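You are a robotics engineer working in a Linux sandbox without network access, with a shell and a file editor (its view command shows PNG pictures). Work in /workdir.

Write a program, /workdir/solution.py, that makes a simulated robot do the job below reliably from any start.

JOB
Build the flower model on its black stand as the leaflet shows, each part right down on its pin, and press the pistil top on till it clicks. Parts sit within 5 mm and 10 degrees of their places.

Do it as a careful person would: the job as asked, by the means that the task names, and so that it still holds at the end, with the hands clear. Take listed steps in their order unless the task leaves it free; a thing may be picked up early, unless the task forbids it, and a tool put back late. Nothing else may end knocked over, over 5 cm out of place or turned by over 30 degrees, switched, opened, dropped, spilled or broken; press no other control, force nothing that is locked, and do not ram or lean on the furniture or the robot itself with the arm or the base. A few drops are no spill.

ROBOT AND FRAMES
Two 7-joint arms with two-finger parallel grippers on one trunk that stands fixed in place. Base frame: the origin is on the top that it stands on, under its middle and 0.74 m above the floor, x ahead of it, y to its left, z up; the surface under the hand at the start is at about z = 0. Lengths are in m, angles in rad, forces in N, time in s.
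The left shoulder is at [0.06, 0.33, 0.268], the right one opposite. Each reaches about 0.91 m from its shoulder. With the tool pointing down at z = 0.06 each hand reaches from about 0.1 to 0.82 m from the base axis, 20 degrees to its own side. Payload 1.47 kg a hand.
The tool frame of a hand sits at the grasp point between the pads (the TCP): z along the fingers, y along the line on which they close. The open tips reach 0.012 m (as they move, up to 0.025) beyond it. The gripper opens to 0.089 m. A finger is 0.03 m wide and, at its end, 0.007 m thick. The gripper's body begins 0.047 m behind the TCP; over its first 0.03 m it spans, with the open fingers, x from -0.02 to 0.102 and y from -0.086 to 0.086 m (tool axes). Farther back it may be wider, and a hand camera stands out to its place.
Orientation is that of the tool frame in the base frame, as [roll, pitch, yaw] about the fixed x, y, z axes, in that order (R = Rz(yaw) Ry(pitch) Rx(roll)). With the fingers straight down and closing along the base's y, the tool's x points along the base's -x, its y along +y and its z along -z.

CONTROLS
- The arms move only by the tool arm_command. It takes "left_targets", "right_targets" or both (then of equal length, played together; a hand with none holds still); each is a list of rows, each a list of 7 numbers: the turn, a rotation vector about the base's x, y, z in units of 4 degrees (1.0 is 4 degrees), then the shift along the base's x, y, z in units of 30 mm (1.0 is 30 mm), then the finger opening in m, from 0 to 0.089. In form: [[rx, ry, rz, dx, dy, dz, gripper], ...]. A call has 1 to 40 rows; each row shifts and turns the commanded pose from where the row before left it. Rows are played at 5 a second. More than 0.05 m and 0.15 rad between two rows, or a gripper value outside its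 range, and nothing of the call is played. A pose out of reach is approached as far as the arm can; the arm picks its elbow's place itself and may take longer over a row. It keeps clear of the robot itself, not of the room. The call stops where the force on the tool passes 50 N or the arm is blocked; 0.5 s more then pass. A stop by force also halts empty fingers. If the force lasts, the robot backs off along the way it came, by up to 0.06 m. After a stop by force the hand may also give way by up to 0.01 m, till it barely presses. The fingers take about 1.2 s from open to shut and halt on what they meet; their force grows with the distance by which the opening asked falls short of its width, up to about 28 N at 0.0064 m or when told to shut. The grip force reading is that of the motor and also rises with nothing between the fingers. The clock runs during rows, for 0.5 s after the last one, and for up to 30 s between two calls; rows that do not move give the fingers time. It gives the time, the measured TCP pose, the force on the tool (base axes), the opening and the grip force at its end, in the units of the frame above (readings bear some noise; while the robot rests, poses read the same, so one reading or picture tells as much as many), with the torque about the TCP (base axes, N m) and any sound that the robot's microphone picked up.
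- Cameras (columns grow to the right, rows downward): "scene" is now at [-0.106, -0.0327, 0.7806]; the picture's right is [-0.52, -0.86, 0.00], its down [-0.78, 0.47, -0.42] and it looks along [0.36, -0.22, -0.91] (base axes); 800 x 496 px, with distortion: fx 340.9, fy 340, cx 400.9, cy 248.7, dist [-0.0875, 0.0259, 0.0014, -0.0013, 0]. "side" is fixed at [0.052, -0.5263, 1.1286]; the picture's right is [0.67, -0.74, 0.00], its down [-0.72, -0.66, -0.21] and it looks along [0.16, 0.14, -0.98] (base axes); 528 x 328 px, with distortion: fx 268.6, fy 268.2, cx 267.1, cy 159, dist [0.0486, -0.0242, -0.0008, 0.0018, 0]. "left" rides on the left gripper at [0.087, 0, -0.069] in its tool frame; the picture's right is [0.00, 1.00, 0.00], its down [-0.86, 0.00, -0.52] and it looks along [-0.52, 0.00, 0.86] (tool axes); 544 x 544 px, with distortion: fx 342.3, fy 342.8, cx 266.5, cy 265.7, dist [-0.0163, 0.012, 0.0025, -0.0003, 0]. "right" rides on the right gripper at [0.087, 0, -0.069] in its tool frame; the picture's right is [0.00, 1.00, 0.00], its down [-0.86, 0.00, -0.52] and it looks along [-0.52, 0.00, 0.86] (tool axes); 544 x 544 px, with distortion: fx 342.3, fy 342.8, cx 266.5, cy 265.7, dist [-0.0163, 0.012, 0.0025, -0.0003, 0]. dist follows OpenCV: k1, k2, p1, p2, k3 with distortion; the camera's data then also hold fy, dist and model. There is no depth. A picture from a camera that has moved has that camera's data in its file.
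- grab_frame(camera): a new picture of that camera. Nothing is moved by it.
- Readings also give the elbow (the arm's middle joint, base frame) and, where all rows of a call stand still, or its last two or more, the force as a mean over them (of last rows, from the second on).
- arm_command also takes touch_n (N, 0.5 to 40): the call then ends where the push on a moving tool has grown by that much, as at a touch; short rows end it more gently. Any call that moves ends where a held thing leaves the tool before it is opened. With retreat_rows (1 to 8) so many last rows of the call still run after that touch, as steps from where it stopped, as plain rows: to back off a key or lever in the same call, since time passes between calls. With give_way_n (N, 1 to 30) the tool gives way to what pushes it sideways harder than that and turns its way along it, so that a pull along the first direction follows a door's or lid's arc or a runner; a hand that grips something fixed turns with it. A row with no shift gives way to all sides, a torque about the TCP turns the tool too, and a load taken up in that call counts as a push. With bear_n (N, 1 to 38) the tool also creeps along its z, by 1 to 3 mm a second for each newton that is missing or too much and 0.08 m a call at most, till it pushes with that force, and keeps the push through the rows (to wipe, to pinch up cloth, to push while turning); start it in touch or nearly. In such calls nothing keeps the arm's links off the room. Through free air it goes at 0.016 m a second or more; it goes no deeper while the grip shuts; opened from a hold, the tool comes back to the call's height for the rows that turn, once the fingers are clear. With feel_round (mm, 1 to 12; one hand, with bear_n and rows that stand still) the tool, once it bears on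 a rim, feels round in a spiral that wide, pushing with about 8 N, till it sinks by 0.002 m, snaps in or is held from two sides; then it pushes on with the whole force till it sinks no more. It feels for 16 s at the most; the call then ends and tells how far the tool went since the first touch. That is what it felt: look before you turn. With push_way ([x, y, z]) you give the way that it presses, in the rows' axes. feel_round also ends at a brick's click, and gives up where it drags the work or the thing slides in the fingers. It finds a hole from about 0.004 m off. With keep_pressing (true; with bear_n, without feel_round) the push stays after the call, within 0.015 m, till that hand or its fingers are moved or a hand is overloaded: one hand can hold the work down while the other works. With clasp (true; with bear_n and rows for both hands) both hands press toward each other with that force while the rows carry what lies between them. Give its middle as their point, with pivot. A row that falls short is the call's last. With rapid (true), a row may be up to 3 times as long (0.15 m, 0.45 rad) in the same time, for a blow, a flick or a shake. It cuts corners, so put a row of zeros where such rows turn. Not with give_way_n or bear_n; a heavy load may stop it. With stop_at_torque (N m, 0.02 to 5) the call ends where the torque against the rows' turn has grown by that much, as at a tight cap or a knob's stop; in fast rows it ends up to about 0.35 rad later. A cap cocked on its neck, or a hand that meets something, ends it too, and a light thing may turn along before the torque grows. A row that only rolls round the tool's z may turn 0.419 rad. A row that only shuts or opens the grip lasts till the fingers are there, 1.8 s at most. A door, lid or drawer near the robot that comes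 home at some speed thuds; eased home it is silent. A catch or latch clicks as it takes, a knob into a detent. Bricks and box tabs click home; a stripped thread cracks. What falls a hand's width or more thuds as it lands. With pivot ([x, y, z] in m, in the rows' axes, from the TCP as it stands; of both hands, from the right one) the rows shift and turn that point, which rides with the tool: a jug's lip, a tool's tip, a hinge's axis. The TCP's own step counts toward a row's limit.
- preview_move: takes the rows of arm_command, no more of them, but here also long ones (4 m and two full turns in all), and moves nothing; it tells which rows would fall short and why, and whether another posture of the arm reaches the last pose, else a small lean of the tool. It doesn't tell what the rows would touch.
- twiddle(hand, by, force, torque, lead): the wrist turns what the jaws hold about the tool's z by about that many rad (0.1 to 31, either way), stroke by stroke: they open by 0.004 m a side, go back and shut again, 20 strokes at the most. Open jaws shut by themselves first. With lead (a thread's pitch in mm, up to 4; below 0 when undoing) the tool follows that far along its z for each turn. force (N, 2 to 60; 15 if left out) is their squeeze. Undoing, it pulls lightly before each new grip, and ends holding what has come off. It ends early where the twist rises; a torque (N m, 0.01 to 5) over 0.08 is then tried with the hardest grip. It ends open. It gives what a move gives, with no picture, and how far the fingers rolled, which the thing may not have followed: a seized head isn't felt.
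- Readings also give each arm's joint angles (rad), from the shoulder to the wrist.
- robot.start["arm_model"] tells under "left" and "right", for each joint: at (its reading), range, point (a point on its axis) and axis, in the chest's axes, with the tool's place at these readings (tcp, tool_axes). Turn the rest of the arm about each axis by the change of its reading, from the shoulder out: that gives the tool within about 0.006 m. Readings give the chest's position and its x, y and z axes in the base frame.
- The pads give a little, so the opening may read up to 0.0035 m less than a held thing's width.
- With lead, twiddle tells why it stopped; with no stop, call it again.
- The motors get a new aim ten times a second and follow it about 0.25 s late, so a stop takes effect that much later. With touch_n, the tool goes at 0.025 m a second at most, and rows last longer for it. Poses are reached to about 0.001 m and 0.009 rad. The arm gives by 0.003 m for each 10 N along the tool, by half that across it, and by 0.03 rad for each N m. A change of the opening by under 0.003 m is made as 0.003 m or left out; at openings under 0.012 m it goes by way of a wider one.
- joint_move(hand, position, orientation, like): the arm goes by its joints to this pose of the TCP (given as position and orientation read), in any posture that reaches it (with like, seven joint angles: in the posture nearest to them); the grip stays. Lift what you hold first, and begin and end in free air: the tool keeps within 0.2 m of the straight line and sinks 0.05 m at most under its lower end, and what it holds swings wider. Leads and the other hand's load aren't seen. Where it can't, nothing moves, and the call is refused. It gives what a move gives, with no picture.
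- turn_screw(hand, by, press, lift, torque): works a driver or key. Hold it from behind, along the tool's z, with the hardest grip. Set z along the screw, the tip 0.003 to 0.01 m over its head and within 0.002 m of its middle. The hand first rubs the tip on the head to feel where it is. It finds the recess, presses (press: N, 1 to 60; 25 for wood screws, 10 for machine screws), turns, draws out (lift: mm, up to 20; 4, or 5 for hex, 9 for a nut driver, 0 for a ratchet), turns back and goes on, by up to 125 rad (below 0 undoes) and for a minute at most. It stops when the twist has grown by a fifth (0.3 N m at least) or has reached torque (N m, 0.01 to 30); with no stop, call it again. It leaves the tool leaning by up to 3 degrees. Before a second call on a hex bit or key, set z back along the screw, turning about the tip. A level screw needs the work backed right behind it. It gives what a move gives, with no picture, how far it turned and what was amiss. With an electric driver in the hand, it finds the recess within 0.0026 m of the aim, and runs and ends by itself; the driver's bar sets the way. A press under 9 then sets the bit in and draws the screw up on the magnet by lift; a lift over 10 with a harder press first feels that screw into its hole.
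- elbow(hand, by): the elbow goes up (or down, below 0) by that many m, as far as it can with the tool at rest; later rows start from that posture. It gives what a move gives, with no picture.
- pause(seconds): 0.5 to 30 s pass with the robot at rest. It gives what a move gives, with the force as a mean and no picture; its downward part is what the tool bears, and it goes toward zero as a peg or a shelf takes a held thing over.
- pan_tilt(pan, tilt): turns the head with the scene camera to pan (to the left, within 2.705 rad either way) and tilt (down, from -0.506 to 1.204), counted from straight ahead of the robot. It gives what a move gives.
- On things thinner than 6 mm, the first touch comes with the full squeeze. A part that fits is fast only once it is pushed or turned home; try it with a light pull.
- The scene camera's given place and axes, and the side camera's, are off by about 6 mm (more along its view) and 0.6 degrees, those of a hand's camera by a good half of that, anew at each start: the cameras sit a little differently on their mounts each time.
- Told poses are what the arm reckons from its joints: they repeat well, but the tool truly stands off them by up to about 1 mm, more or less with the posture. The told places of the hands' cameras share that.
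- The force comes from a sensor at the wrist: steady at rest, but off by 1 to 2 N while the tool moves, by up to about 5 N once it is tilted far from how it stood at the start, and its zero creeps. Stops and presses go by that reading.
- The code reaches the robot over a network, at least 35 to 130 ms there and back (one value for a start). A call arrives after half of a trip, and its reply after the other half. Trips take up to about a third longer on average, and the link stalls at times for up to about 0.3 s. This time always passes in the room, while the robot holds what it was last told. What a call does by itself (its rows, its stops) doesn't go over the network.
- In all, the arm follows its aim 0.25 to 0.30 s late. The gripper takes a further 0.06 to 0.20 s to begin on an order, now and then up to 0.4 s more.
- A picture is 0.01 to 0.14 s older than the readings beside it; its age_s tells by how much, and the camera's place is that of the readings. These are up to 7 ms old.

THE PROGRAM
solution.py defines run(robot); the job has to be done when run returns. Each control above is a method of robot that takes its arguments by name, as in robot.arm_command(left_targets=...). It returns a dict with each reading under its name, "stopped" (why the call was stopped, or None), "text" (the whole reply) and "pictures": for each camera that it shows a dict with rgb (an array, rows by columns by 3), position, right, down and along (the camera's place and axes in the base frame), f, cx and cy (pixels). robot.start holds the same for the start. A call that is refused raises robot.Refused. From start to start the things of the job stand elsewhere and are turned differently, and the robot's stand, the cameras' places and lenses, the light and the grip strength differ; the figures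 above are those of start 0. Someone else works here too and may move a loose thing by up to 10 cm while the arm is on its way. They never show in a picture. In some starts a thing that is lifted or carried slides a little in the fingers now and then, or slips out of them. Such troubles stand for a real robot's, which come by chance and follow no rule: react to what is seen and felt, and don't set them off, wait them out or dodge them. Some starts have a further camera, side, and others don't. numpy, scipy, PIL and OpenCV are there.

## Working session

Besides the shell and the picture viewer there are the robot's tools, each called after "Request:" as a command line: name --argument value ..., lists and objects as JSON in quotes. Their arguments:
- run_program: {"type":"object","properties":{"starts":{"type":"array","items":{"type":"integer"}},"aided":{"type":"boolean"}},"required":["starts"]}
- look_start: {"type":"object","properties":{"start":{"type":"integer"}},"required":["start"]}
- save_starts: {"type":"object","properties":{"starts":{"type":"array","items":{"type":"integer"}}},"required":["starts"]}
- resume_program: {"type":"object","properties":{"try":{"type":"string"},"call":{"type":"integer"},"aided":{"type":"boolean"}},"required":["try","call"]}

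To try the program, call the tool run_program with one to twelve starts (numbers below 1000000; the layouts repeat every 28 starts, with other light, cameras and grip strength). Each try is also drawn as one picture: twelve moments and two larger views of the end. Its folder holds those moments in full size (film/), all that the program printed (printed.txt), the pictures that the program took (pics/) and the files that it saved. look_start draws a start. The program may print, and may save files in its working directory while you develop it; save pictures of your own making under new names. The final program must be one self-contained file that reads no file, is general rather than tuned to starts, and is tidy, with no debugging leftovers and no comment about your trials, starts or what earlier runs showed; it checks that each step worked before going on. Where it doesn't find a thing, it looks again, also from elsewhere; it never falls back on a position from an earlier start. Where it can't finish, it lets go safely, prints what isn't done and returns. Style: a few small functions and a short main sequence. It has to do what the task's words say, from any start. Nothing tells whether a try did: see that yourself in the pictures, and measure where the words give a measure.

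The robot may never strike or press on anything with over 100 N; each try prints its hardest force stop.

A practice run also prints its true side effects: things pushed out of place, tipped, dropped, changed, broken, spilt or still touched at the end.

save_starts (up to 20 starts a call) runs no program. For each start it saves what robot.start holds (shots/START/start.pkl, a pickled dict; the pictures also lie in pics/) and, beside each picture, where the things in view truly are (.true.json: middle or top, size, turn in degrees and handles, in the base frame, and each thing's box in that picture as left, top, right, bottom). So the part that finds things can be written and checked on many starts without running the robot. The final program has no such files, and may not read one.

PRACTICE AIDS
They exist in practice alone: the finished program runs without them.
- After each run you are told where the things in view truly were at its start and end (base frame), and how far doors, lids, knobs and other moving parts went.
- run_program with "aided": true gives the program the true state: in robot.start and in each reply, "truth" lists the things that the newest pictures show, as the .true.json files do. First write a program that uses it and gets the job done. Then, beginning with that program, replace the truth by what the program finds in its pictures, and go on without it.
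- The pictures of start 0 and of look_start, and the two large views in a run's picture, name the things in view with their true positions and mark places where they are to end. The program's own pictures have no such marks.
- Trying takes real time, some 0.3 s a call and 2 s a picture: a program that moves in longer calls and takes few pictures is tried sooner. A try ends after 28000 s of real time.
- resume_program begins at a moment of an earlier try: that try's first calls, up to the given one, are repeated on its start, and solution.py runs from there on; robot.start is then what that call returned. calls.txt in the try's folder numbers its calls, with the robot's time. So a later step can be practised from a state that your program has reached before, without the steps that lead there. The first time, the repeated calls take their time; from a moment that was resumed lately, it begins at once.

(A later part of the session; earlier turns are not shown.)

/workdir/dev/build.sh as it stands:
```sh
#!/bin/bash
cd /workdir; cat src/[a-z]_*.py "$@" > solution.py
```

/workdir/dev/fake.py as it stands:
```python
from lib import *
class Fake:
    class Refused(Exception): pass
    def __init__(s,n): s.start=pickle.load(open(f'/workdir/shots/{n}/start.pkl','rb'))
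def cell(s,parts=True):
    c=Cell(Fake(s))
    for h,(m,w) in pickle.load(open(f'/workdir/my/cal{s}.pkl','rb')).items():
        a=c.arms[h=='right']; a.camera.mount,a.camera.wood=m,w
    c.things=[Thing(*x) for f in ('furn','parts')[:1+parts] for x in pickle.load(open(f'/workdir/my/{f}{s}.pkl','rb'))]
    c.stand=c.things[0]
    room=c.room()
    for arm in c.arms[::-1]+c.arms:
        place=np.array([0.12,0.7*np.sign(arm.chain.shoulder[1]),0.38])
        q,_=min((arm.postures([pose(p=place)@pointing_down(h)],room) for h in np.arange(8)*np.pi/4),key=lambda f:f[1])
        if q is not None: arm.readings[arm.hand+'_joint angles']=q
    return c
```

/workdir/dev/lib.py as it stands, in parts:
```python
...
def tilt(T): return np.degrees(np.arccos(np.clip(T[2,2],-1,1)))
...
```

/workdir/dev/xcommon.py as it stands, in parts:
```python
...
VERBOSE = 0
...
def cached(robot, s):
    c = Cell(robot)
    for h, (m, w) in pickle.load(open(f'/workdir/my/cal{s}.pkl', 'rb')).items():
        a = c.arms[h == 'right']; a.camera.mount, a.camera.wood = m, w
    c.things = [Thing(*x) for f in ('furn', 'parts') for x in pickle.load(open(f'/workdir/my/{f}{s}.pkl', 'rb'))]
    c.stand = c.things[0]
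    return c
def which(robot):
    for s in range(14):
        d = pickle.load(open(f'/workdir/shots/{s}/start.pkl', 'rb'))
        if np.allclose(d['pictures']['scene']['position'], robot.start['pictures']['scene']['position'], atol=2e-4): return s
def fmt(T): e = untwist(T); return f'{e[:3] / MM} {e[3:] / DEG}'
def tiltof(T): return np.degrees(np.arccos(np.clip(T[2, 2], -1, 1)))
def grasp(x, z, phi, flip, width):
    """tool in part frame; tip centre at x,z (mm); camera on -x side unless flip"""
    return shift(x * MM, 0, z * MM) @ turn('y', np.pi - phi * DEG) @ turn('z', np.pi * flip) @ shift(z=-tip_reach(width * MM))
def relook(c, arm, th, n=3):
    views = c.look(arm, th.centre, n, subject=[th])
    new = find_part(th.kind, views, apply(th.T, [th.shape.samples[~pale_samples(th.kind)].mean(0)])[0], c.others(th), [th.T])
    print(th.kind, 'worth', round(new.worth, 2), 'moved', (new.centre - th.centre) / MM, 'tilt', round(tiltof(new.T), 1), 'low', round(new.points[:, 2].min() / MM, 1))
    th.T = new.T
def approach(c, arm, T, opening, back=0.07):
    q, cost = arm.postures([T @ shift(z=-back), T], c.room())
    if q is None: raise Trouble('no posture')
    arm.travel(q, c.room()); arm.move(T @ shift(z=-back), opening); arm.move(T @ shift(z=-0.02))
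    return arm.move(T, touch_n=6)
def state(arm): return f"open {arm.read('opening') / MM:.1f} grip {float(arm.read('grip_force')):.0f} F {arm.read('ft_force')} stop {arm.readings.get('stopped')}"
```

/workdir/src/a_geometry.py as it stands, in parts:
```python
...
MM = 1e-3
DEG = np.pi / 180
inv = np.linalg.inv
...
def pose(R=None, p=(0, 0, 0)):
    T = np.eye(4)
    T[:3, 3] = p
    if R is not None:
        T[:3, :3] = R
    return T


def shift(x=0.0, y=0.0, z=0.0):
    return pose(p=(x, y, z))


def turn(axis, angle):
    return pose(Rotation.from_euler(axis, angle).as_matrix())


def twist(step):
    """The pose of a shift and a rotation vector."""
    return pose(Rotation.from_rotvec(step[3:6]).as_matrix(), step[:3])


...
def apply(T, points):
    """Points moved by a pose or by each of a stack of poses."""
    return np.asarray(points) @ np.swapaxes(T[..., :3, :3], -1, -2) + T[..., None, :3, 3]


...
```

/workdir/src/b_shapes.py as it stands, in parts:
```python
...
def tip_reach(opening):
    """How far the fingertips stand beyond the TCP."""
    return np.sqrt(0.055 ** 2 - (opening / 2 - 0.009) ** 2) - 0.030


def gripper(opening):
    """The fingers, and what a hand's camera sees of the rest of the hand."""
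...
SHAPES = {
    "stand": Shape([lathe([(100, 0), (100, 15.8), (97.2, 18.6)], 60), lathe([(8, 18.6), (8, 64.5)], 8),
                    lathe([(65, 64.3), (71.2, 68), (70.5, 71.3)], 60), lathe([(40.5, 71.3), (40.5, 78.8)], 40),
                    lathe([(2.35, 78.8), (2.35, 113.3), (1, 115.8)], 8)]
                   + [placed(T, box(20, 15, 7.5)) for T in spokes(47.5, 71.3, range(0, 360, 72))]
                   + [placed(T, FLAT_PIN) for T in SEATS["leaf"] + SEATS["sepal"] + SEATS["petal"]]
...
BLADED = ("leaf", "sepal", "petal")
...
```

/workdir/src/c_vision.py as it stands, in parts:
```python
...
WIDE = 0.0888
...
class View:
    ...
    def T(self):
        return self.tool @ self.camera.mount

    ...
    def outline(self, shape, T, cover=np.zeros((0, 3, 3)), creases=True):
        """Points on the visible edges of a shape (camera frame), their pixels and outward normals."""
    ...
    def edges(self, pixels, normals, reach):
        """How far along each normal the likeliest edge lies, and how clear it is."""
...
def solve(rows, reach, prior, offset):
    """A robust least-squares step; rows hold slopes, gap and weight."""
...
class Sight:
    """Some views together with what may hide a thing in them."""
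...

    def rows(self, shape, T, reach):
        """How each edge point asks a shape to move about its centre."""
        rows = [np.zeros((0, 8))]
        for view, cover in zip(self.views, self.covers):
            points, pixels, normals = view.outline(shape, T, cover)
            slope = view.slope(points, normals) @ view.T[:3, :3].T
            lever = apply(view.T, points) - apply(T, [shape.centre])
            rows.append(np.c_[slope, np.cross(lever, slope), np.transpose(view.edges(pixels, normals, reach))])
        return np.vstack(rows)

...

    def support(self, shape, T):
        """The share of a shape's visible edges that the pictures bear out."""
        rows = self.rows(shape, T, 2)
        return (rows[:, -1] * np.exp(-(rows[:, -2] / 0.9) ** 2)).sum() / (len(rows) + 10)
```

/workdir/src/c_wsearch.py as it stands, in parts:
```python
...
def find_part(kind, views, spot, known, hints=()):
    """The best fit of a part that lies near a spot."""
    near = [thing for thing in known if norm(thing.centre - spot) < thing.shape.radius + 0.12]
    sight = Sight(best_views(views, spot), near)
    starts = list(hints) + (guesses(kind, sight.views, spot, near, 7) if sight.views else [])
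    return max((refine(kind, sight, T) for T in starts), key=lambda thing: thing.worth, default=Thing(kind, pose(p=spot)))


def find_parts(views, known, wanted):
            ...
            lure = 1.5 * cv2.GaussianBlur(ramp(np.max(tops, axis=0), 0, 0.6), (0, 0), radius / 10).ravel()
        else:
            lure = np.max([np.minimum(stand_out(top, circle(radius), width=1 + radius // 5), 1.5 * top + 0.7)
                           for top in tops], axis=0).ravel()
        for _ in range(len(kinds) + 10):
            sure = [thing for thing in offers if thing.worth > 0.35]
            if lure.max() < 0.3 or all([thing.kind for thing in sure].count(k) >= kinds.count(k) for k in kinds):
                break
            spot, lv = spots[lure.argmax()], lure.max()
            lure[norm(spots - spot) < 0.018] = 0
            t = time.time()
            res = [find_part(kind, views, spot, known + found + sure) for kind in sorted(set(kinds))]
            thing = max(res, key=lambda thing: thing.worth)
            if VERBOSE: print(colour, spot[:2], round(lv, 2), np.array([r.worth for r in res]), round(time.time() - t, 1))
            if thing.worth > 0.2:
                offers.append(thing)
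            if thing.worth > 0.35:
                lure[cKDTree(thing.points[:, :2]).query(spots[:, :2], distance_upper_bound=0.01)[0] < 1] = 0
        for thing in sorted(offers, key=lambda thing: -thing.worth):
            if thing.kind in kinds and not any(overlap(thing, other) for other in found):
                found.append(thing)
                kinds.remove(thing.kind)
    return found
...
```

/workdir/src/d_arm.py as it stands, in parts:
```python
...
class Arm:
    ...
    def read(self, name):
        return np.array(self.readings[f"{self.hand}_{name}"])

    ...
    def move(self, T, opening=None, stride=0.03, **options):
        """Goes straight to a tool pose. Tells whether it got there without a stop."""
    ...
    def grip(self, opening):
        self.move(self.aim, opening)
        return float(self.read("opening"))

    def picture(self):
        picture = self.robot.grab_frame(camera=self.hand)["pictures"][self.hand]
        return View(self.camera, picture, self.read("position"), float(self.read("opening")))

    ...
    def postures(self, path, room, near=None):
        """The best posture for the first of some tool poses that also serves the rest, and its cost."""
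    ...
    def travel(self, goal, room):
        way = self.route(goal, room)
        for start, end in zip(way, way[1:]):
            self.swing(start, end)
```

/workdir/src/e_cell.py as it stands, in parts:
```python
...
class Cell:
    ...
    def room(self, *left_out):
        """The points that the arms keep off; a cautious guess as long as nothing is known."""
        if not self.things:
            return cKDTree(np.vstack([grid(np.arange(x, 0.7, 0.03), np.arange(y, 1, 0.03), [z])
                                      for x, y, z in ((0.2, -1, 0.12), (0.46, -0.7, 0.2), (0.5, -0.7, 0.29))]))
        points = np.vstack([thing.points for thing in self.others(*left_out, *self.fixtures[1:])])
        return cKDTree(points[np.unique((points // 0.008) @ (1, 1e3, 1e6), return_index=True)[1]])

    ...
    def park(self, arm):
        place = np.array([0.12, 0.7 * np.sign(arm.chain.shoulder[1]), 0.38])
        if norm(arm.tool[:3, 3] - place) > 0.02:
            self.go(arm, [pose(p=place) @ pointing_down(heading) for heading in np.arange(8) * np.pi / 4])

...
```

```bash
cd /workdir && cat > dev/t12.py <<'E'
from fake import *
for s in map(int,sys.argv[1:]):
    c=cell(s); print('layout',s,c.stand.T[:2,3])
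    for k in ('petal','leaf','sepal','cup','core','pistil'):
        out=[]
        for i,t in enumerate(c.things):
            if t.kind!=k: continue
            r,p,y=Rotation.from_matrix(t.T[:3,:3]).as_euler('xyz',degrees=True)
            out.append(f"{i}:({t.T[0,3]*1e3:.0f},{t.T[1,3]*1e3:.0f},{t.T[2,3]*1e3:.0f}|{r:.0f},{p:.0f},{y:.0f})" if k in BLADED else f"{i}:({t.T[0,3]*1e3:.0f},{t.T[1,3]*1e3:.0f},{t.T[2,3]*1e3:.0f}|{tilt(t.T):.0f})")
        print(' ',k,*out)
E
cd dev && python t12.py 0 1 2 3 4 5 6 7 8 9 10 11 12 13
```

```text
layout 0 [ 0.37 -0.26]
  petal 5:(357,9,10|-1,2,4) 6:(363,-73,11|-0,3,4) 7:(242,1,10|-1,2,4) 8:(248,-82,11|-1,3,4) 9:(90,135,4|-0,32,-32)
  leaf 15:(409,90,12|0,25,123) 18:(51,-565,6|-48,15,-2)
  sepal 16:(400,-488,7|-3,-3,3) 17:(150,-683,1|3,16,38) 19:(464,-596,12|-0,18,141) 20:(419,-418,11|-2,24,-8) 22:(445,-646,12|-0,26,-119)
  cup 23:(175,-282,-0|0)
  core 24:(123,-416,8|74)
  pistil 21:(185,-530,15|96)
layout 1 [ 0.32 -0.12]
  petal 5:(280,209,15|0,39,128) 6:(349,41,10|-1,3,-0) 7:(234,125,11|0,3,-0) 8:(349,124,10|-1,2,-0) 9:(234,41,11|-1,2,-0)
  leaf 15:(457,313,6|-47,16,118) 18:(105,-618,7|-48,14,2)
  sepal 16:(138,-171,-0|0,16,-142) 17:(177,-467,2|2,16,173) 19:(281,-607,4|0,15,-153) 20:(512,-501,1|-2,16,109) 21:(469,-340,7|77,-2,-179)
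  cup 23:(157,-394,-0|0)
  core 24:(360,-268,0|0)
  pistil 22:(259,-532,29|98)
layout 2 [ 0.31 -0.26]
  petal 5:(375,-77,10|-1,3,-2) 6:(129,-111,6|2,32,-100) 7:(264,91,10|-1,3,-2) 8:(261,-75,11|-0,3,-2) 9:(262,8,10|-0,3,-2)
  leaf 20:(473,65,11|1,17,-169) 22:(216,-576,16|77,-0,-82)
  sepal 15:(398,-444,13|1,26,124) 17:(338,-509,13|-2,17,-89) 18:(472,-701,2|0,17,122) 19:(461,-300,2|-1,16,92) 21:(194,-467,7|75,1,-98)
  cup 23:(259,-399,4|0)
  core 24:(388,-567,10|0)
  pistil 16:(139,-592,18|97)
layout 3 [ 0.33 -0.44]
  petal 5:(350,-258,11|1,3,1) 6:(235,-258,12|0,3,0) 7:(350,-176,11|0,3,0) 8:(286,-99,14|-1,38,101) 9:(69,-246,3|1,33,122)
  leaf 17:(242,-833,10|-0,1,-0) 20:(469,-10,7|-47,15,37)
  sepal 15:(118,-499,3|1,17,104) 16:(96,-569,3|-0,17,-123) 18:(572,-739,2|-0,16,69) 19:(162,-887,3|-2,16,-21) 22:(359,-614,6|-74,1,22)
  cup 23:(371,-677,11|0)
  core 24:(104,-782,0|0)
  pistil 21:(228,-726,29|98)
layout 4 [ 0.34 -0.04]
  petal 5:(231,194,11|0,3,-5) 6:(353,267,11|-1,3,-6) 7:(345,184,11|0,3,-5) 8:(238,277,11|0,3,-5) 9:(245,360,11|-0,3,-5)
  leaf 17:(457,367,13|0,26,113) 21:(218,-496,7|-46,17,-28)
  sepal 15:(135,-60,2|1,16,68) 16:(260,-225,12|-1,16,-123) 18:(489,-344,1|0,16,63) 19:(464,-246,1|-0,11,153) 20:(448,-501,3|-0,18,154)
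  cup 23:(134,-433,1|0)
  core 24:(180,-178,-0|0)
  pistil 22:(212,-350,29|98)
layout 5 [ 0.3  -0.09]
  petal 5:(217,220,12|-0,3,1) 6:(137,343,7|-12,28,-4) 7:(214,81,4|0,32,173) 8:(333,140,10|0,2,1) 9:(515,303,4|-0,32,-107)
  leaf 15:(427,349,9|0,23,91) 16:(229,-426,8|1,1,-4)
  sepal 17:(110,-437,0|0,16,161) 18:(538,-414,1|-1,16,153) 19:(170,-273,-0|1,15,54) 20:(525,-322,3|-0,18,-177) 21:(454,-159,3|0,12,93)
  cup 23:(457,29,0|0)
  core 24:(368,-234,9|0)
  pistil 22:(158,-345,15|97)
layout 6 [ 0.31 -0.39]
  petal 5:(203,-32,14|0,38,168) 6:(284,-129,12|-1,3,4) 7:(176,-220,11|-0,3,5) 8:(291,-211,11|-0,3,5) 9:(169,-138,10|-0,2,4)
  leaf 19:(105,-800,5|-46,15,147) 21:(356,29,0|-1,11,-119)
  sepal 15:(490,-792,2|0,17,168) 16:(87,-651,2|-0,16,-176) 17:(276,-810,12|-0,26,-135) 18:(374,-766,12|0,17,67) 20:(370,-651,13|-1,26,-4)
  cup 23:(46,-544,0|0)
  core 24:(212,-537,10|90)
  pistil 22:(201,-728,27|97)
layout 7 [ 0.33 -0.25]
  petal 5:(375,27,13|-1,4,-3) 6:(305,176,5|1,32,-176) 7:(374,-56,12|-1,4,-2) 8:(258,-53,12|-1,4,-2) 9:(183,15,3|-0,33,-101)
  leaf 16:(243,-634,10|0,0,-0) 20:(471,133,10|1,23,97)
  sepal 15:(538,-676,1|0,15,-8) 17:(525,-609,2|1,17,-160) 18:(143,-594,3|-0,18,-165) 19:(435,-510,12|-0,17,-135) 21:(288,-516,12|1,16,155)
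  cup 23:(57,-441,1|0)
  core 24:(558,-520,-0|0)
  pistil 22:(176,-495,18|97)
layout 8 [ 0.22 -0.11]
  petal 5:(279,166,11|-0,3,3) 6:(283,83,11|-0,3,3) 7:(169,77,11|-0,3,3) 8:(197,246,15|-1,38,58) 9:(164,159,12|-0,3,3)
  leaf 19:(156,-591,6|-64,0,60) 20:(538,280,5|-46,15,-131)
  sepal 15:(70,-210,2|1,17,175) 16:(490,-408,1|-1,16,55) 17:(330,-298,11|0,1,-0) 18:(379,-555,-0|1,7,107) 21:(522,-512,1|0,12,69)
  cup 23:(51,-410,2|0)
  core 24:(210,-360,10|0)
  pistil 22:(208,-424,11|2)
layout 9 [ 0.35 -0.19]
  petal 5:(373,31,17|-3,39,-54) 6:(209,110,9|3,2,6) 7:(256,29,14|2,38,-116) 8:(325,120,11|1,3,6) 9:(165,266,5|1,30,-21)
  leaf 16:(200,-548,4|-39,9,6) 20:(454,307,3|-45,13,-110)
  sepal 15:(283,-608,2|1,17,6) 17:(503,-340,0|0,15,-74) 19:(445,-591,4|-74,-3,135) 21:(121,-228,5|0,13,154) 22:(142,-135,8|-6,20,-31)
  cup 23:(258,-443,9|0)
  core 24:(198,-408,9|90)
  pistil 18:(199,-434,17|97)
layout 10 [0.25 0.01]
  petal 5:(250,227,11|-0,3,-7) 6:(269,392,12|-0,3,-7) 7:(364,214,11|-0,3,-7) 8:(374,296,11|-0,3,-7) 9:(66,257,6|-0,34,-78)
  leaf 20:(469,407,13|0,24,-16) 22:(239,-424,5|-45,16,139)
  sepal 15:(387,-450,2|-0,17,-173) 16:(210,-209,13|1,27,93) 17:(459,-148,2|-1,16,-119) 18:(522,-397,3|2,17,76) 19:(399,-93,2|1,16,78)
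  cup 23:(152,-222,0|0)
  core 24:(249,-256,9|0)
  pistil 21:(147,-307,16|87)
layout 11 [ 0.34 -0.22]
  petal 5:(178,135,17|-0,38,177) 6:(259,35,11|-1,3,6) 7:(154,-58,10|1,3,7) 8:(145,24,10|1,3,7) 9:(268,-46,9|1,3,6)
  leaf 15:(250,119,9|-0,1,6) 19:(193,-677,6|-45,15,90)
  sepal 16:(524,-566,1|1,17,86) 17:(318,-709,1|-2,16,-4) 18:(586,-627,1|-1,13,-96) 20:(438,-587,11|-0,16,94) 21:(393,-429,10|-1,15,-31)
  cup 23:(157,-424,-1|0)
  core 24:(159,-210,-3|0)
  pistil 22:(260,-571,11|1)
layout 12 [0.32 0.05]
  petal 5:(211,491,12|0,3,-5) 6:(232,282,16|1,38,-169) 7:(318,398,11|0,3,-5) 8:(203,409,12|0,3,-5) 9:(309,315,12|0,3,-5)
  leaf 15:(326,480,10|-0,1,-5) 20:(268,-363,5|-45,15,111)
  sepal 16:(375,-349,1|0,8,87) 17:(388,-165,11|0,1,1) 19:(242,-243,12|2,17,30) 21:(415,-216,11|1,16,-81) 22:(117,-8,1|-1,16,-142)
  cup 23:(124,47,-1|0)
  core 24:(370,-208,10|0)
  pistil 18:(180,-256,17|98)
layout 13 [0.31 0.04]
  petal 5:(234,433,11|0,3,-10) 6:(205,269,11|0,3,-10) 7:(220,351,11|-0,3,-10) 8:(333,331,11|-0,3,-10) 9:(402,168,3|-1,27,92)
  leaf 15:(444,422,12|-0,24,142) 16:(225,-268,14|1,23,166)
  sepal 17:(444,-331,2|1,16,25) 19:(170,63,2|-0,16,-170) 20:(457,42,2|0,17,-97) 21:(331,-276,14|0,19,-26) 22:(388,-217,15|1,25,1)
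  cup 23:(327,-392,0|0)
  core 24:(152,-117,9|90)
  pistil 18:(166,-175,29|104)
```

```bash
cd /workdir && python - <<'E'
import re
p='src/c_vision.py'; s=open(p).read()
a=s.index('    def rows(self, shape, T, reach):'); b=s.index('    def support(self')
s=s[:a]+'''    def rows(self, shape, T, reach, frame=pose()):
        """How each edge point asks a shape to shift and turn in a frame."""
        rows = [np.zeros((0, 8))]
        for view, cover in zip(self.views, self.covers):
            points, pixels, normals = view.outline(shape, T, cover)
            eye = inv(frame) @ view.T
            slope = view.slope(points, normals) @ eye[:3, :3].T
            rows.append(np.c_[slope, np.cross(apply(eye, points), slope),
                              np.transpose(view.edges(pixels, normals, reach))])
        return np.vstack(rows)

    def fit(self, shape, T, reaches=(5, 3, 2, 1.5), spread=(0.01,) * 3 + (0.3,) * 3, frame=None):
        """Fits a shape's edges to the pictures. `spread` is how far it may well stand off T."""
        frame = pose(p=apply(T, [shape.centre])[0]) if frame is None else frame
        prior, offset = np.diag(1 / np.square(spread)), np.zeros(6)
        for reach in reaches:
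            step = solve(self.rows(shape, T, reach, frame), reach, prior, offset)
            T, offset = frame @ twist(step) @ inv(frame) @ T, offset + step
            frame = frame @ pose(p=step[:3])
        return T

'''+s[b:]
open(p,'w').write(s)
p='src/c_wsearch.py'; s=open(p).read()
s=s.replace('''            spot, lv = spots[lure.argmax()], lure.max()
''','''            spot = spots[lure.argmax()]
''').replace('''            t = time.time()
            res = [find_part(kind, views, spot, known + found + sure) for kind in sorted(set(kinds))]
            thing = max(res, key=lambda thing: thing.worth)
            if VERBOSE: print(colour, spot[:2], round(lv, 2), np.array([r.worth for r in res]), round(time.time() - t, 1))
''','''            thing = max((find_part(kind, views, spot, known + found + sure) for kind in sorted(set(kinds))),
                        key=lambda thing: thing.worth)
''')
open(p,'w').write(s)
E
cat >> dev/xcommon.py <<'E'
def inhand(arm, kind, G, name=None, spread=(0.003, 0.001, 0.002, 0.03, 0.15, 0.05)):
    """G: tool in part frame; returns refit G"""
    v = arm.picture(name); s = Sight([v]); fr = v.tool @ shift(z=0.02)
    Ts = [s.fit(SHAPES[kind], fr @ turn('y', a * DEG) @ inv(fr) @ v.tool @ inv(G), (6, 4, 2, 1.5), spread, fr) for a in (-12, -6, 0, 6, 12)]
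    T = max(Ts, key=lambda T: s.support(SHAPES[kind], T))
    print('  inhand', name, round(s.support(SHAPES[kind], T), 2), 'block moved (part frame)', fmt(G @ inv(v.tool) @ T), state(arm))
    return inv(T) @ v.tool
E
cat > dev/exp5.py <<'E'
def run(robot):
    s = which(robot); c = cached(robot, s); L, R = c.arms
    if s == 11:
        arm = R; c.park(L); arm.grip(0.0); op = float(arm.read('opening')); print('shut', op)
        for ax, angs in (('y', (0, 20, 45, -30)), ('x', (20, 40))):
            for a in angs:
                T = shift(0.25, -0.36, 0.012) @ turn('z', np.pi / 2) @ turn('y', np.pi) @ turn(ax, a * DEG) @ shift(z=-tip_reach(op))
                T = shift(z=0.012) @ T
                q, _ = arm.postures([shift(z=0.05) @ T, T], c.room())
                if q is None: print('none', a); continue
                if ax == 'y' and a == 0: arm.travel(q, c.room())
                arm.move(shift(z=0.05) @ T); arm.move(T)
                arm.move(shift(z=-0.03) @ T, touch_n=5, stride=0.001)
                tool = arm.tool; low = apply(tool, gripper(op)[0].vertices)[:, 2].min()
                print(ax, a, 'model low', round(low / MM, 2), 'tip centre z', round((tool @ shift(z=tip_reach(op)))[2, 3] / MM, 2), state(arm))
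                arm.move(shift(z=0.05) @ T)
        return
    th = c.things[15]; arm = L; c.park(R)
    relook(c, arm, th)
    G = grasp(45, 26, 0, 0, 44.5); T = th.T @ G
    approach(c, arm, T, 0.062); arm.grip(0.0); G = inhand(arm, 'leaf', G, '_grip')
    arm.move(shift(z=0.03) @ arm.aim, stride=0.004); G = inhand(arm, 'leaf', G, '_lift')
    top = th.T @ shift(0.025, 0, 0.004)
    for n in (2, 4, 6):
        arm.move(shift(z=0.025) @ top @ G); arm.move(top @ G)
        arm.move(shift(z=-0.008) @ top @ G, touch_n=n, stride=0.0005); G = inhand(arm, 'leaf', G, f'_press{n}')
    arm.move(shift(z=0.03) @ top @ G); G = inhand(arm, 'leaf', G, '_up')
    arm.move(shift(z=0.03) @ th.T @ G); arm.move(shift(z=0.019) @ th.T @ G)
    for z in (0.013, 0.008, 0.001):
        arm.move(shift(z=z) @ th.T @ G, stride=0.002, touch_n=6); inhand(arm, 'leaf', G, f'_ins{z}')
    arm.grip(0.06); arm.move(shift(z=0.12) @ arm.aim); arm.grip(WIDE)
    relook(c, arm, th)
    th = c.things[5]; relook(c, arm, th)
    G = grasp(56, 36, 0, 0, 78.5)
    return
E
dev/build.sh dev/xcommon.py dev/exp5.py
```

```text
(no output)
```

Request:
run_program --starts '[11,12]'

```text
start 11: the program ran to its end; ended at 62 s after 27 calls; force stops 0; side effects: none; picture: runs/013_start11/film.png
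truly, at the start (base frame, m): flower model stand middle [0.337, -0.226, 0.058], turned 89.0 degrees; model leaf middle [0.291, 0.122, 0.029], turned 6.0 degrees; model leaf middle [0.179, -0.635, 0.009], turned 90.0 degrees; narrow sepal middle [0.42, -0.445, 0.02], turned -31.0 degrees; model petal middle [0.129, 0.136, 0.011], turned 177.0 degrees; stamen middle [0.323, -0.441, 0.042], turned -90.0 degrees; narrow sepal middle [0.435, -0.556, 0.02], turned 94.0 degrees; model petal middle [0.188, 0.027, 0.036], turned 6.0 degrees; stamen middle [0.323, -0.48, 0.042], turned -90.0 degrees; narrow sepal middle [0.35, -0.711, 0.01], turned -4.0 degrees; model petal middle [0.197, -0.055, 0.036], turned 6.0 degrees; stamen middle [0.323, -0.519, 0.042], turned -90.0 degrees; narrow sepal middle [0.525, -0.534, 0.01], turned 86.0 degrees; model petal middle [0.303, 0.04, 0.036], turned 6.0 degrees; stamen middle [0.323, -0.558, 0.042], turned -90.0 degrees; narrow sepal middle [0.583, -0.658, 0.01], turned -95.0 degrees
truly, at the end (base frame, m): flower model stand middle [0.337, -0.226, 0.058], turned 89.0 degrees; model leaf middle [0.291, 0.122, 0.029], turned 6.0 degrees; model leaf middle [0.179, -0.635, 0.009], turned 90.0 degrees; narrow sepal middle [0.42, -0.445, 0.02], turned -31.0 degrees; model petal middle [0.129, 0.136, 0.011], turned 177.0 degrees; stamen middle [0.323, -0.441, 0.042], turned -90.0 degrees; narrow sepal middle [0.435, -0.556, 0.02], turned 94.0 degrees; model petal middle [0.188, 0.027, 0.036], turned 6.0 degrees; stamen middle [0.323, -0.48, 0.042], turned -90.0 degrees; narrow sepal middle [0.35, -0.711, 0.01], turned -4.0 degrees; model petal middle [0.197, -0.055, 0.036], turned 6.0 degrees; stamen middle [0.323, -0.519, 0.042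], turned -90.0 degrees; narrow sepal middle [0.525, -0.534, 0.01], turned 86.0 degrees; model petal middle [0.303, 0.04, 0.036], turned 6.0 degrees; stamen middle [0.323, -0.558, 0.042], turned -90.0 degrees; narrow sepal middle [0.583, -0.658, 0.01], turned -95.0 degrees
shut 0.0
y 0 model low 0.19 tip centre z 0.24 open 0.0 grip 21 F [ 0.1 -0.3  1.1] stop stopped in row 26 (right hand): the force on the tool changed by as much as was asked; the commanded pose now lies on the row's line, as far along as the tool got
y 20 model low 0.75 tip centre z 5.39 open 0.0 grip 21 F [0.2 0.  0.7] stop stopped in row 21 (right hand): the force on the tool changed by as much as was asked; the commanded pose now lies on the row's line, as far along as the tool got
y 45 model low 13.6 tip centre z 23.12 open 0.0 grip 20 F [-1.5 -1.9  2.4] stop stopped in row 4 (right hand): the force on the tool changed by as much as was asked; the commanded pose now lies on the row's line, as far along as the tool got
y -30 model low 0.78 tip centre z 7.58 open 0.0 grip 20 F [ 0.  -0.5  0.4] stop stopped in row 20 (right hand): the force on the tool changed by as much as was asked; the commanded pose now lies on the row's line, as far along as the tool got
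x 20 model low 25.11 tip centre z 27.49 open 0.0 grip 21 F [-0.3  0.  -0.9] stop None
none 40

start 12: the program ran to its end; ended at 65 s after 54 calls; force stops 0; side effects: none; picture: runs/013_start12/film.png
truly, at the start (base frame, m): flower model stand middle [0.318, 0.051, 0.058], turned -178.0 degrees; model leaf middle [0.367, 0.478, 0.029], turned -5.0 degrees; model leaf middle [0.241, -0.328, 0.009], turned 110.0 degrees; narrow sepal middle [0.271, -0.228, 0.02], turned 29.0 degrees; model petal middle [0.254, 0.489, 0.036], turned -5.0 degrees; stamen middle [0.331, -0.111, 0.042], turned -89.0 degrees; narrow sepal middle [0.418, -0.164, 0.027], turned 1.0 degrees; model petal middle [0.246, 0.406, 0.036], turned -5.0 degrees; stamen middle [0.332, -0.15, 0.042], turned -89.0 degrees; narrow sepal middle [0.377, -0.32, 0.014], turned 88.0 degrees; model petal middle [0.184, 0.274, 0.011], turned -169.0 degrees; stamen middle [0.333, -0.189, 0.042], turned -89.0 degrees; narrow sepal middle [0.42, -0.248, 0.02], turned -82.0 degrees; model petal middle [0.361, 0.395, 0.036], turned -5.0 degrees; stamen middle [0.334, -0.228, 0.042], turned -89.0 degrees; narrow sepal middle [0.093, -0.027, 0.01], turned -141.0 degrees
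truly, at the end (base frame, m): flower model stand middle [0.318, 0.051, 0.058], turned -178.0 degrees; model leaf middle [0.367, 0.478, 0.03], turned -5.0 degrees; model leaf middle [0.241, -0.328, 0.009], turned 110.0 degrees; narrow sepal middle [0.271, -0.228, 0.02], turned 29.0 degrees; model petal middle [0.254, 0.489, 0.036], turned -5.0 degrees; stamen middle [0.331, -0.111, 0.042], turned -89.0 degrees; narrow sepal middle [0.418, -0.164, 0.027], turned 1.0 degrees; model petal middle [0.246, 0.406, 0.036], turned -5.0 degrees; stamen middle [0.332, -0.15, 0.042], turned -89.0 degrees; narrow sepal middle [0.377, -0.32, 0.014], turned 88.0 degrees; model petal middle [0.184, 0.274, 0.011], turned -169.0 degrees; stamen middle [0.333, -0.189, 0.042], turned -89.0 degrees; narrow sepal middle [0.42, -0.248, 0.02], turned -82.0 degrees; model petal middle [0.361, 0.395, 0.036], turned -5.0 degrees; stamen middle [0.334, -0.228, 0.042], turned -89.0 degrees; narrow sepal middle [0.093, -0.027, 0.01], turned -141.0 degrees
leaf worth 0.61 moved [0.2 0.7 0.4] tilt 1.2 low 10.2
  inhand _grip 0.57 block moved (part frame) [-0.2  0.4  0.9] [ 0.2  0.5 -0.4] open 46.5 grip 25 F [ 0.  -0.2  0.4] stop None
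  inhand _lift 0.63 block moved (part frame) [ 0.4 -0.  -1. ] [ 0.1 -0.8  0.1] open 46.5 grip 25 F [ 0.1  0.1 -0.3] stop None
  inhand _press2 0.61 block moved (part frame) [-0.3 -0.2  0.7] [-0.4  0.5  0.1] open 46.5 grip 25 F [0.1 0.3 0.3] stop stopped in row 8 (left hand): the force on the tool changed by as much as was asked; the commanded pose now lies on the row's line, as far along as the tool got
  inhand _press4 0.6 block moved (part frame) [-0.6  0.   0.7] [0.1 0.9 0. ] open 46.5 grip 25 F [0.4 0.2 0.8] stop stopped in row 12 (left hand): the force on the tool changed by as much as was asked; the commanded pose now lies on the row's line, as far along as the tool got
  inhand _press6 0.58 block moved (part frame) [-1.8  0.   2.3] [0.1 2.8 0. ] open 46.5 grip 25 F [ 2.2 -0.1  5. ] stop None
  inhand _up 0.62 block moved (part frame) [ 0.1  0.1 -0.3] [ 0.2 -0.2 -0.1] open 46.5 grip 25 F [ 0.4  0.3 -0.4] stop None
  inhand _ins0.013 0.58 block moved (part frame) [ 0.2  0.2 -0. ] [ 0.3  0.1 -0.1] open 46.5 grip 24 F [0.  0.3 0. ] stop None
  inhand _ins0.008 0.55 block moved (part frame) [0.  0.2 0.2] [ 0.2  0.2 -0.2] open 46.5 grip 25 F [ 0.   0.4 -0.1] stop None
  inhand _ins0.001 0.55 block moved (part frame) [0.3 0.  0. ] [-0.1  0.2 -0.1] open 46.5 grip 24 F [0.1 0.3 0.2] stop None
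leaf worth 0.71 moved [0.4 0.1 0.9] tilt 1.5 low 11.0
petal worth 0.62 moved [ 0.1  0.9 -0.1] tilt 2.3 low 10.8
```

```bash
cd /workdir
tail -8 runs/013_start11/calls.txt | cut -c1-260
cat > dev/exp6.py <<'E'
def centred(kind, G):
    """G: tip frame in part frame -> tool pose, width"""
    P = apply(inv(G), SHAPES[kind].points); P = P[(abs(P[:, 0]) < 0.015) & (P[:, 2] < 0) & (P[:, 2] > -0.038)]
    w = np.ptp(P[:, 1]); print('  width', round(w / MM, 1), 'contacts', P[P[:, 1].argmax()] / MM, P[P[:, 1].argmin()] / MM)
    return G @ shift(0, (P[:, 1].max() + P[:, 1].min()) / 2, -tip_reach(w)), w
def run(robot):
    s = which(robot); c = cached(robot, s); L, R = c.arms
    if s == 5:
        th = c.things[8]; arm = L; c.park(R)
        for psi, dx in ((0, 0), (25, 8)):
            relook(c, arm, th)
            G, w = centred('petal', shift(0.057, 0, 0.043) @ turn('z', psi * DEG) @ turn('y', np.pi) @ shift(dx * MM, 0, 0.011)); T = th.T @ G
            approach(c, arm, T, WIDE); arm.grip(0.0); G = inhand(arm, 'petal', G, '_grip')
            arm.move(shift(z=0.03) @ arm.aim, stride=0.004); G = inhand(arm, 'petal', G, '_lift')
            arm.move(shift(0.0, 0.1, 0.1) @ arm.aim, stride=0.045); arm.move(shift(0.0, -0.1, -0.1) @ arm.aim, stride=0.045); G = inhand(arm, 'petal', G, '_shaken')
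            top = th.T @ shift(0.025, 0, 0.004)
            for n in (1.5, 3):
                arm.move(shift(z=0.025) @ top @ G); arm.move(top @ G)
                arm.move(shift(z=-0.008) @ top @ G, touch_n=n, stride=0.0005); G = inhand(arm, 'petal', G, f'_press{n}')
            arm.move(shift(z=0.03) @ top @ G); G = inhand(arm, 'petal', G, '_up')
            arm.move(shift(z=0.03) @ th.T @ G); arm.move(shift(z=0.019) @ th.T @ G)
            for z in (0.011, 0.0):
                arm.move(shift(z=z) @ th.T @ G, stride=0.002, touch_n=4); inhand(arm, 'petal', G, f'_ins{z}')
            arm.grip(WIDE); arm.move(shift(z=0.12) @ arm.aim)
        relook(c, arm, th)
    if s == 3:
        th = c.things[22]; arm = R; c.park(L); relook(c, arm, th)
        for flip in (0, 1):
            G, w = centred('sepal', shift(-0.008, 0, 0.0106) @ turn('x', 45 * DEG) @ turn('y', np.pi) @ turn('z', np.pi * flip) @ shift(z=0.0075)); T = th.T @ G
            print('tool tilt', 180 - tiltof(T), 'low', apply(T, gripper(w + 0.008)[0].vertices)[:, 2].min() / MM)
            if arm.postures([T @ shift(z=-0.07), T], c.room())[0] is not None: break
        approach(c, arm, T, w + 0.008); arm.grip(0.0); arm.picture('_grip'); print(state(arm))
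        arm.move(shift(z=0.05) @ arm.aim, stride=0.004); G = inhand(arm, 'sepal', G, '_lift', (0.003, 0.002, 0.002, 0.2, 0.05, 0.05))
        arm.move(shift(z=-0.05) @ arm.aim, stride=0.004, touch_n=4); arm.grip(0.04); arm.move(shift(z=0.1) @ arm.aim); arm.grip(0)
        for a in (0, 10, 25, 45):
            T = shift(0.19, -0.5, 0.02) @ turn('x', a * DEG) @ turn('y', np.pi) @ shift(z=-tip_reach(0))
            q, _ = arm.postures([shift(z=0.06) @ T, T], c.room())
            if q is None: print('none', a); continue
            arm.travel(q, c.room()); arm.move(T)
            arm.move(shift(z=-0.025) @ T, touch_n=5, stride=0.001)
            print(a, 'model low', round(apply(arm.tool, gripper(0)[0].vertices)[:, 2].min() / MM, 2), 'tip centre z', round((arm.tool @ shift(z=tip_reach(0)))[2, 3] / MM, 2), state(arm))
            arm.move(shift(z=0.06) @ T)
E
sed -i "s/stop {arm.readings.get('stopped')}/stop {str(arm.readings.get('stopped'))[:18]}/" dev/xcommon.py
dev/build.sh dev/xcommon.py dev/exp6.py
```

```text
20 41.8 s arm_command
21 42.9 s arm_command
22 47.4 s arm_command
23 48.6 s arm_command
24 51.5 s arm_command
25 52.5 s arm_command
26 61.1 s arm_command
27 62.2 s arm_command
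```

Request:
run_program --starts '[5,3]'

```text
start 5: the program ran to its end; ended at 98 s after 79 calls; force stops 0; side effects: none; picture: runs/014_start5/film.png
truly, at the start (base frame, m): flower model stand middle [0.302, -0.089, 0.058], turned -88.0 degrees; model leaf middle [0.427, 0.394, 0.013], turned 91.0 degrees; model leaf middle [0.268, -0.429, 0.029], turned -4.0 degrees; narrow sepal middle [0.492, -0.325, 0.01], turned -177.0 degrees; model petal middle [0.187, 0.346, 0.01], turned -3.0 degrees; stamen middle [0.321, -0.24, 0.042], turned -94.0 degrees; narrow sepal middle [0.453, -0.128, 0.01], turned 91.0 degrees; model petal middle [0.261, 0.221, 0.036], turned 1.0 degrees; stamen middle [0.318, -0.279, 0.042], turned -94.0 degrees; model petal middle [0.166, 0.087, 0.005], turned 173.0 degrees; stamen middle [0.316, -0.318, 0.042], turned -94.0 degrees; narrow sepal middle [0.189, -0.248, 0.01], turned 54.0 degrees; model petal middle [0.501, 0.256, 0.005], turned -107.0 degrees; stamen middle [0.313, -0.357, 0.042], turned -94.0 degrees; narrow sepal middle [0.508, -0.401, 0.01], turned 153.0 degrees; model petal middle [0.377, 0.14, 0.036], turned 1.0 degrees
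truly, at the end (base frame, m): flower model stand middle [0.302, -0.089, 0.058], turned -88.0 degrees; model leaf middle [0.427, 0.395, 0.013], turned 91.0 degrees; model leaf middle [0.268, -0.429, 0.029], turned -4.0 degrees; narrow sepal middle [0.492, -0.325, 0.01], turned -177.0 degrees; model petal middle [0.187, 0.346, 0.01], turned -3.0 degrees; stamen middle [0.321, -0.24, 0.042], turned -94.0 degrees; narrow sepal middle [0.453, -0.128, 0.01], turned 91.0 degrees; model petal middle [0.261, 0.221, 0.036], turned 1.0 degrees; stamen middle [0.318, -0.279, 0.042], turned -94.0 degrees; narrow sepal middle [0.08, -0.427, 0.01], turned 161.0 degrees; model petal middle [0.166, 0.087, 0.005], turned 173.0 degrees; stamen middle [0.316, -0.318, 0.042], turned -94.0 degrees; narrow sepal middle [0.189, -0.248, 0.01], turned 54.0 degrees; model petal middle [0.501, 0.256, 0.005], turned -107.0 degrees; stamen middle [0.313, -0.357, 0.042], turned -94.0 degrees; narrow sepal middle [0.508, -0.401, 0.01], turned 153.0 degrees
petal worth 0.62 moved [ 0.5 -0.   1.2] tilt 2.1 low 10.5
  width 78.6 contacts [  1.   39.3 -12.9] [  1.  -39.3 -12.9]
  inhand _grip 0.63 block moved (part frame) [ 1.2 -0.4 -1.6] [ 0.1 -0.2  0.2] open 77.2 grip 27 F [-0.1  0.6  0.7] stop None
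  inhand _lift 0.64 block moved (part frame) [-0.   0.1 -0. ] [0.2 0.  0.1] open 77.2 grip 27 F [-0.6  0.  -0.2] stop None
  inhand _shaken 0.63 block moved (part frame) [-0.2 -0.   0.3] [0.  0.3 0. ] open 77.2 grip 27 F [0.2 0.2 0.3] stop None
  inhand _press1.5 0.63 block moved (part frame) [ 0.1 -0.  -0.1] [-0.1 -0.1 -0. ] open 77.2 grip 27 F [ 0.1 -0.1  0.4] stop stopped in row 10 
  inhand _press3 0.64 block moved (part frame) [-0.7 -0.   0.8] [-0.1  0.8 -0. ] open 77.2 grip 26 F [0.  0.  0.2] stop stopped in row 13 
  inhand _up 0.62 block moved (part frame) [-0.1 -0.   0.1] [0.  0.1 0. ] open 77.2 grip 27 F [0.  0.  0.1] stop None
  inhand _ins0.011 0.63 block moved (part frame) [ 0.1  0.  -0.1] [ 0.  -0.1 -0. ] open 77.2 grip 26 F [ 0.5 -0.1  0.2] stop None
  inhand _ins0.0 0.62 block moved (part frame) [ 0.1  0.  -0.1] [-0.  -0.1 -0.1] open 77.2 grip 27 F [0.  0.  0.1] stop None
petal worth 0.6 moved [-0.  -0.1  0.1] tilt 2.1 low 10.4
  width 78.2 contacts [-8.6 39.  -6.5] [ -5.8 -39.3 -16.9]
  inhand _grip 0.57 block moved (part frame) [ 0.8  0.2 -0.2] [0.6 0.4 0. ] open 76.4 grip 27 F [-0.1  0.2  0.6] stop None
  inhand _lift 0.57 block moved (part frame) [ 0.1 -0.  -0.2] [0.1 0.  0.2] open 76.4 grip 28 F [ 0.1 -0.1 -0.2] stop None
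  inhand _shaken 0.57 block moved (part frame) [-0.   0.  -0.1] [-0.  -0.1 -0. ] open 76.4 grip 28 F [ 0.   0.1 -0.5] stop None
  inhand _press1.5 0.57 block moved (part frame) [-0.   0.   0.1] [ 0.   0.  -0.1] open 76.4 grip 28 F [ 0.1 -0.2  0.6] stop stopped in row 10 
  inhand _press3 0.56 block moved (part frame) [-0.  0. -0.] [-0.   0.  -0.1] open 76.4 grip 28 F [ 0.2 -0.3  0.5] stop stopped in row 8 (
  inhand _up 0.57 block moved (part frame) [-0.1 -0.   0.1] [-0.1  0.1  0. ] open 76.4 grip 28 F [ 0.3 -0.2 -0.1] stop None
  inhand _ins0.011 0.56 block moved (part frame) [-0.  -0.   0.1] [0.1 0.  0. ] open 76.4 grip 27 F [0.6 0.1 0. ] stop None
  inhand _ins0.0 0.56 block moved (part frame) [-0.1 -0.1  0.3] [-0.1  0.1 -0.1] open 76.4 grip 28 F [ 0.9 -0.2  0.2] stop None
petal worth 0.64 moved [-0.2 -0.   0.2] tilt 2.5 low 10.3

start 3: the program crashed; ended at 13 s after 8 calls; force stops 0; side effects: none; picture: runs/014_start3/film.png
truly, at the start (base frame, m): flower model stand middle [0.325, -0.435, 0.058], turned 171.0 degrees; model leaf middle [0.494, 0.027, 0.009], turned 36.0 degrees; model leaf middle [0.283, -0.833, 0.029], turned 0.0 degrees; narrow sepal middle [0.193, -0.898, 0.01], turned -21.0 degrees; model petal middle [0.275, -0.05, 0.011], turned 102.0 degrees; stamen middle [0.323, -0.641, 0.042], turned -90.0 degrees; narrow sepal middle [0.379, -0.589, 0.01], turned 21.0 degrees; model petal middle [0.043, -0.202, 0.005], turned 122.0 degrees; stamen middle [0.323, -0.68, 0.042], turned -90.0 degrees; narrow sepal middle [0.11, -0.468, 0.01], turned 105.0 degrees; model petal middle [0.278, -0.258, 0.036], turned 0.0 degrees; stamen middle [0.323, -0.719, 0.042], turned -90.0 degrees; narrow sepal middle [0.583, -0.709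, 0.01], turned 69.0 degrees; model petal middle [0.393, -0.175, 0.036], turned 0.0 degrees; stamen middle [0.323, -0.758, 0.042], turned -90.0 degrees; narrow sepal middle [0.079, -0.596, 0.01], turned -123.0 degrees
truly, at the end (base frame, m): flower model stand middle [0.325, -0.435, 0.058], turned 171.0 degrees; model leaf middle [0.494, 0.027, 0.009], turned 36.0 degrees; model leaf middle [0.283, -0.833, 0.029], turned 0.0 degrees; narrow sepal middle [0.193, -0.898, 0.01], turned -21.0 degrees; model petal middle [0.275, -0.05, 0.011], turned 102.0 degrees; stamen middle [0.323, -0.641, 0.042], turned -90.0 degrees; narrow sepal middle [0.379, -0.589, 0.01], turned 21.0 degrees; model petal middle [0.043, -0.202, 0.005], turned 122.0 degrees; stamen middle [0.323, -0.68, 0.042], turned -90.0 degrees; narrow sepal middle [0.11, -0.468, 0.01], turned 105.0 degrees; model petal middle [0.278, -0.258, 0.036], turned 0.0 degrees; stamen middle [0.323, -0.719, 0.042], turned -90.0 degrees; narrow sepal middle [0.583, -0.709, 0.01], turned 69.0 degrees; model petal middle [0.393, -0.175, 0.036], turned 0.0 degrees; stamen middle [0.323, -0.758, 0.042], turned -90.0 degrees; narrow sepal middle [0.079, -0.596, 0.01], turned -123.0 degrees
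sepal worth 0.63 moved [ 0.   0.7 -0. ] tilt 76.5 low 0.3
  width 23.8 contacts [ -0.2  11.9 -10.7] [ -0.2 -11.8  -4.4]
tool tilt 31.505387901820768 low -9.301271822017235
  width 23.8 contacts [ 0.2 11.8 -4.4] [  0.3 -11.9 -10.7]
tool tilt 31.505387901820768 low -9.301271822017235
Traceback (most recent call last):
  File "solution.py", line 1079, in run
    approach(c, arm, T, w + 0.008); arm.grip(0.0); arm.picture('_grip'); print(state(arm))
    ~~~~~~~~^^^^^^^^^^^^^^^^^^^^^^
  File "solution.py", line 1037, in approach
    if q is None: raise Trouble('no posture')
                  ^^^^^^^^^^^^^^^^^^^^^^^^^^^
<run_path>.Trouble: no posture
```

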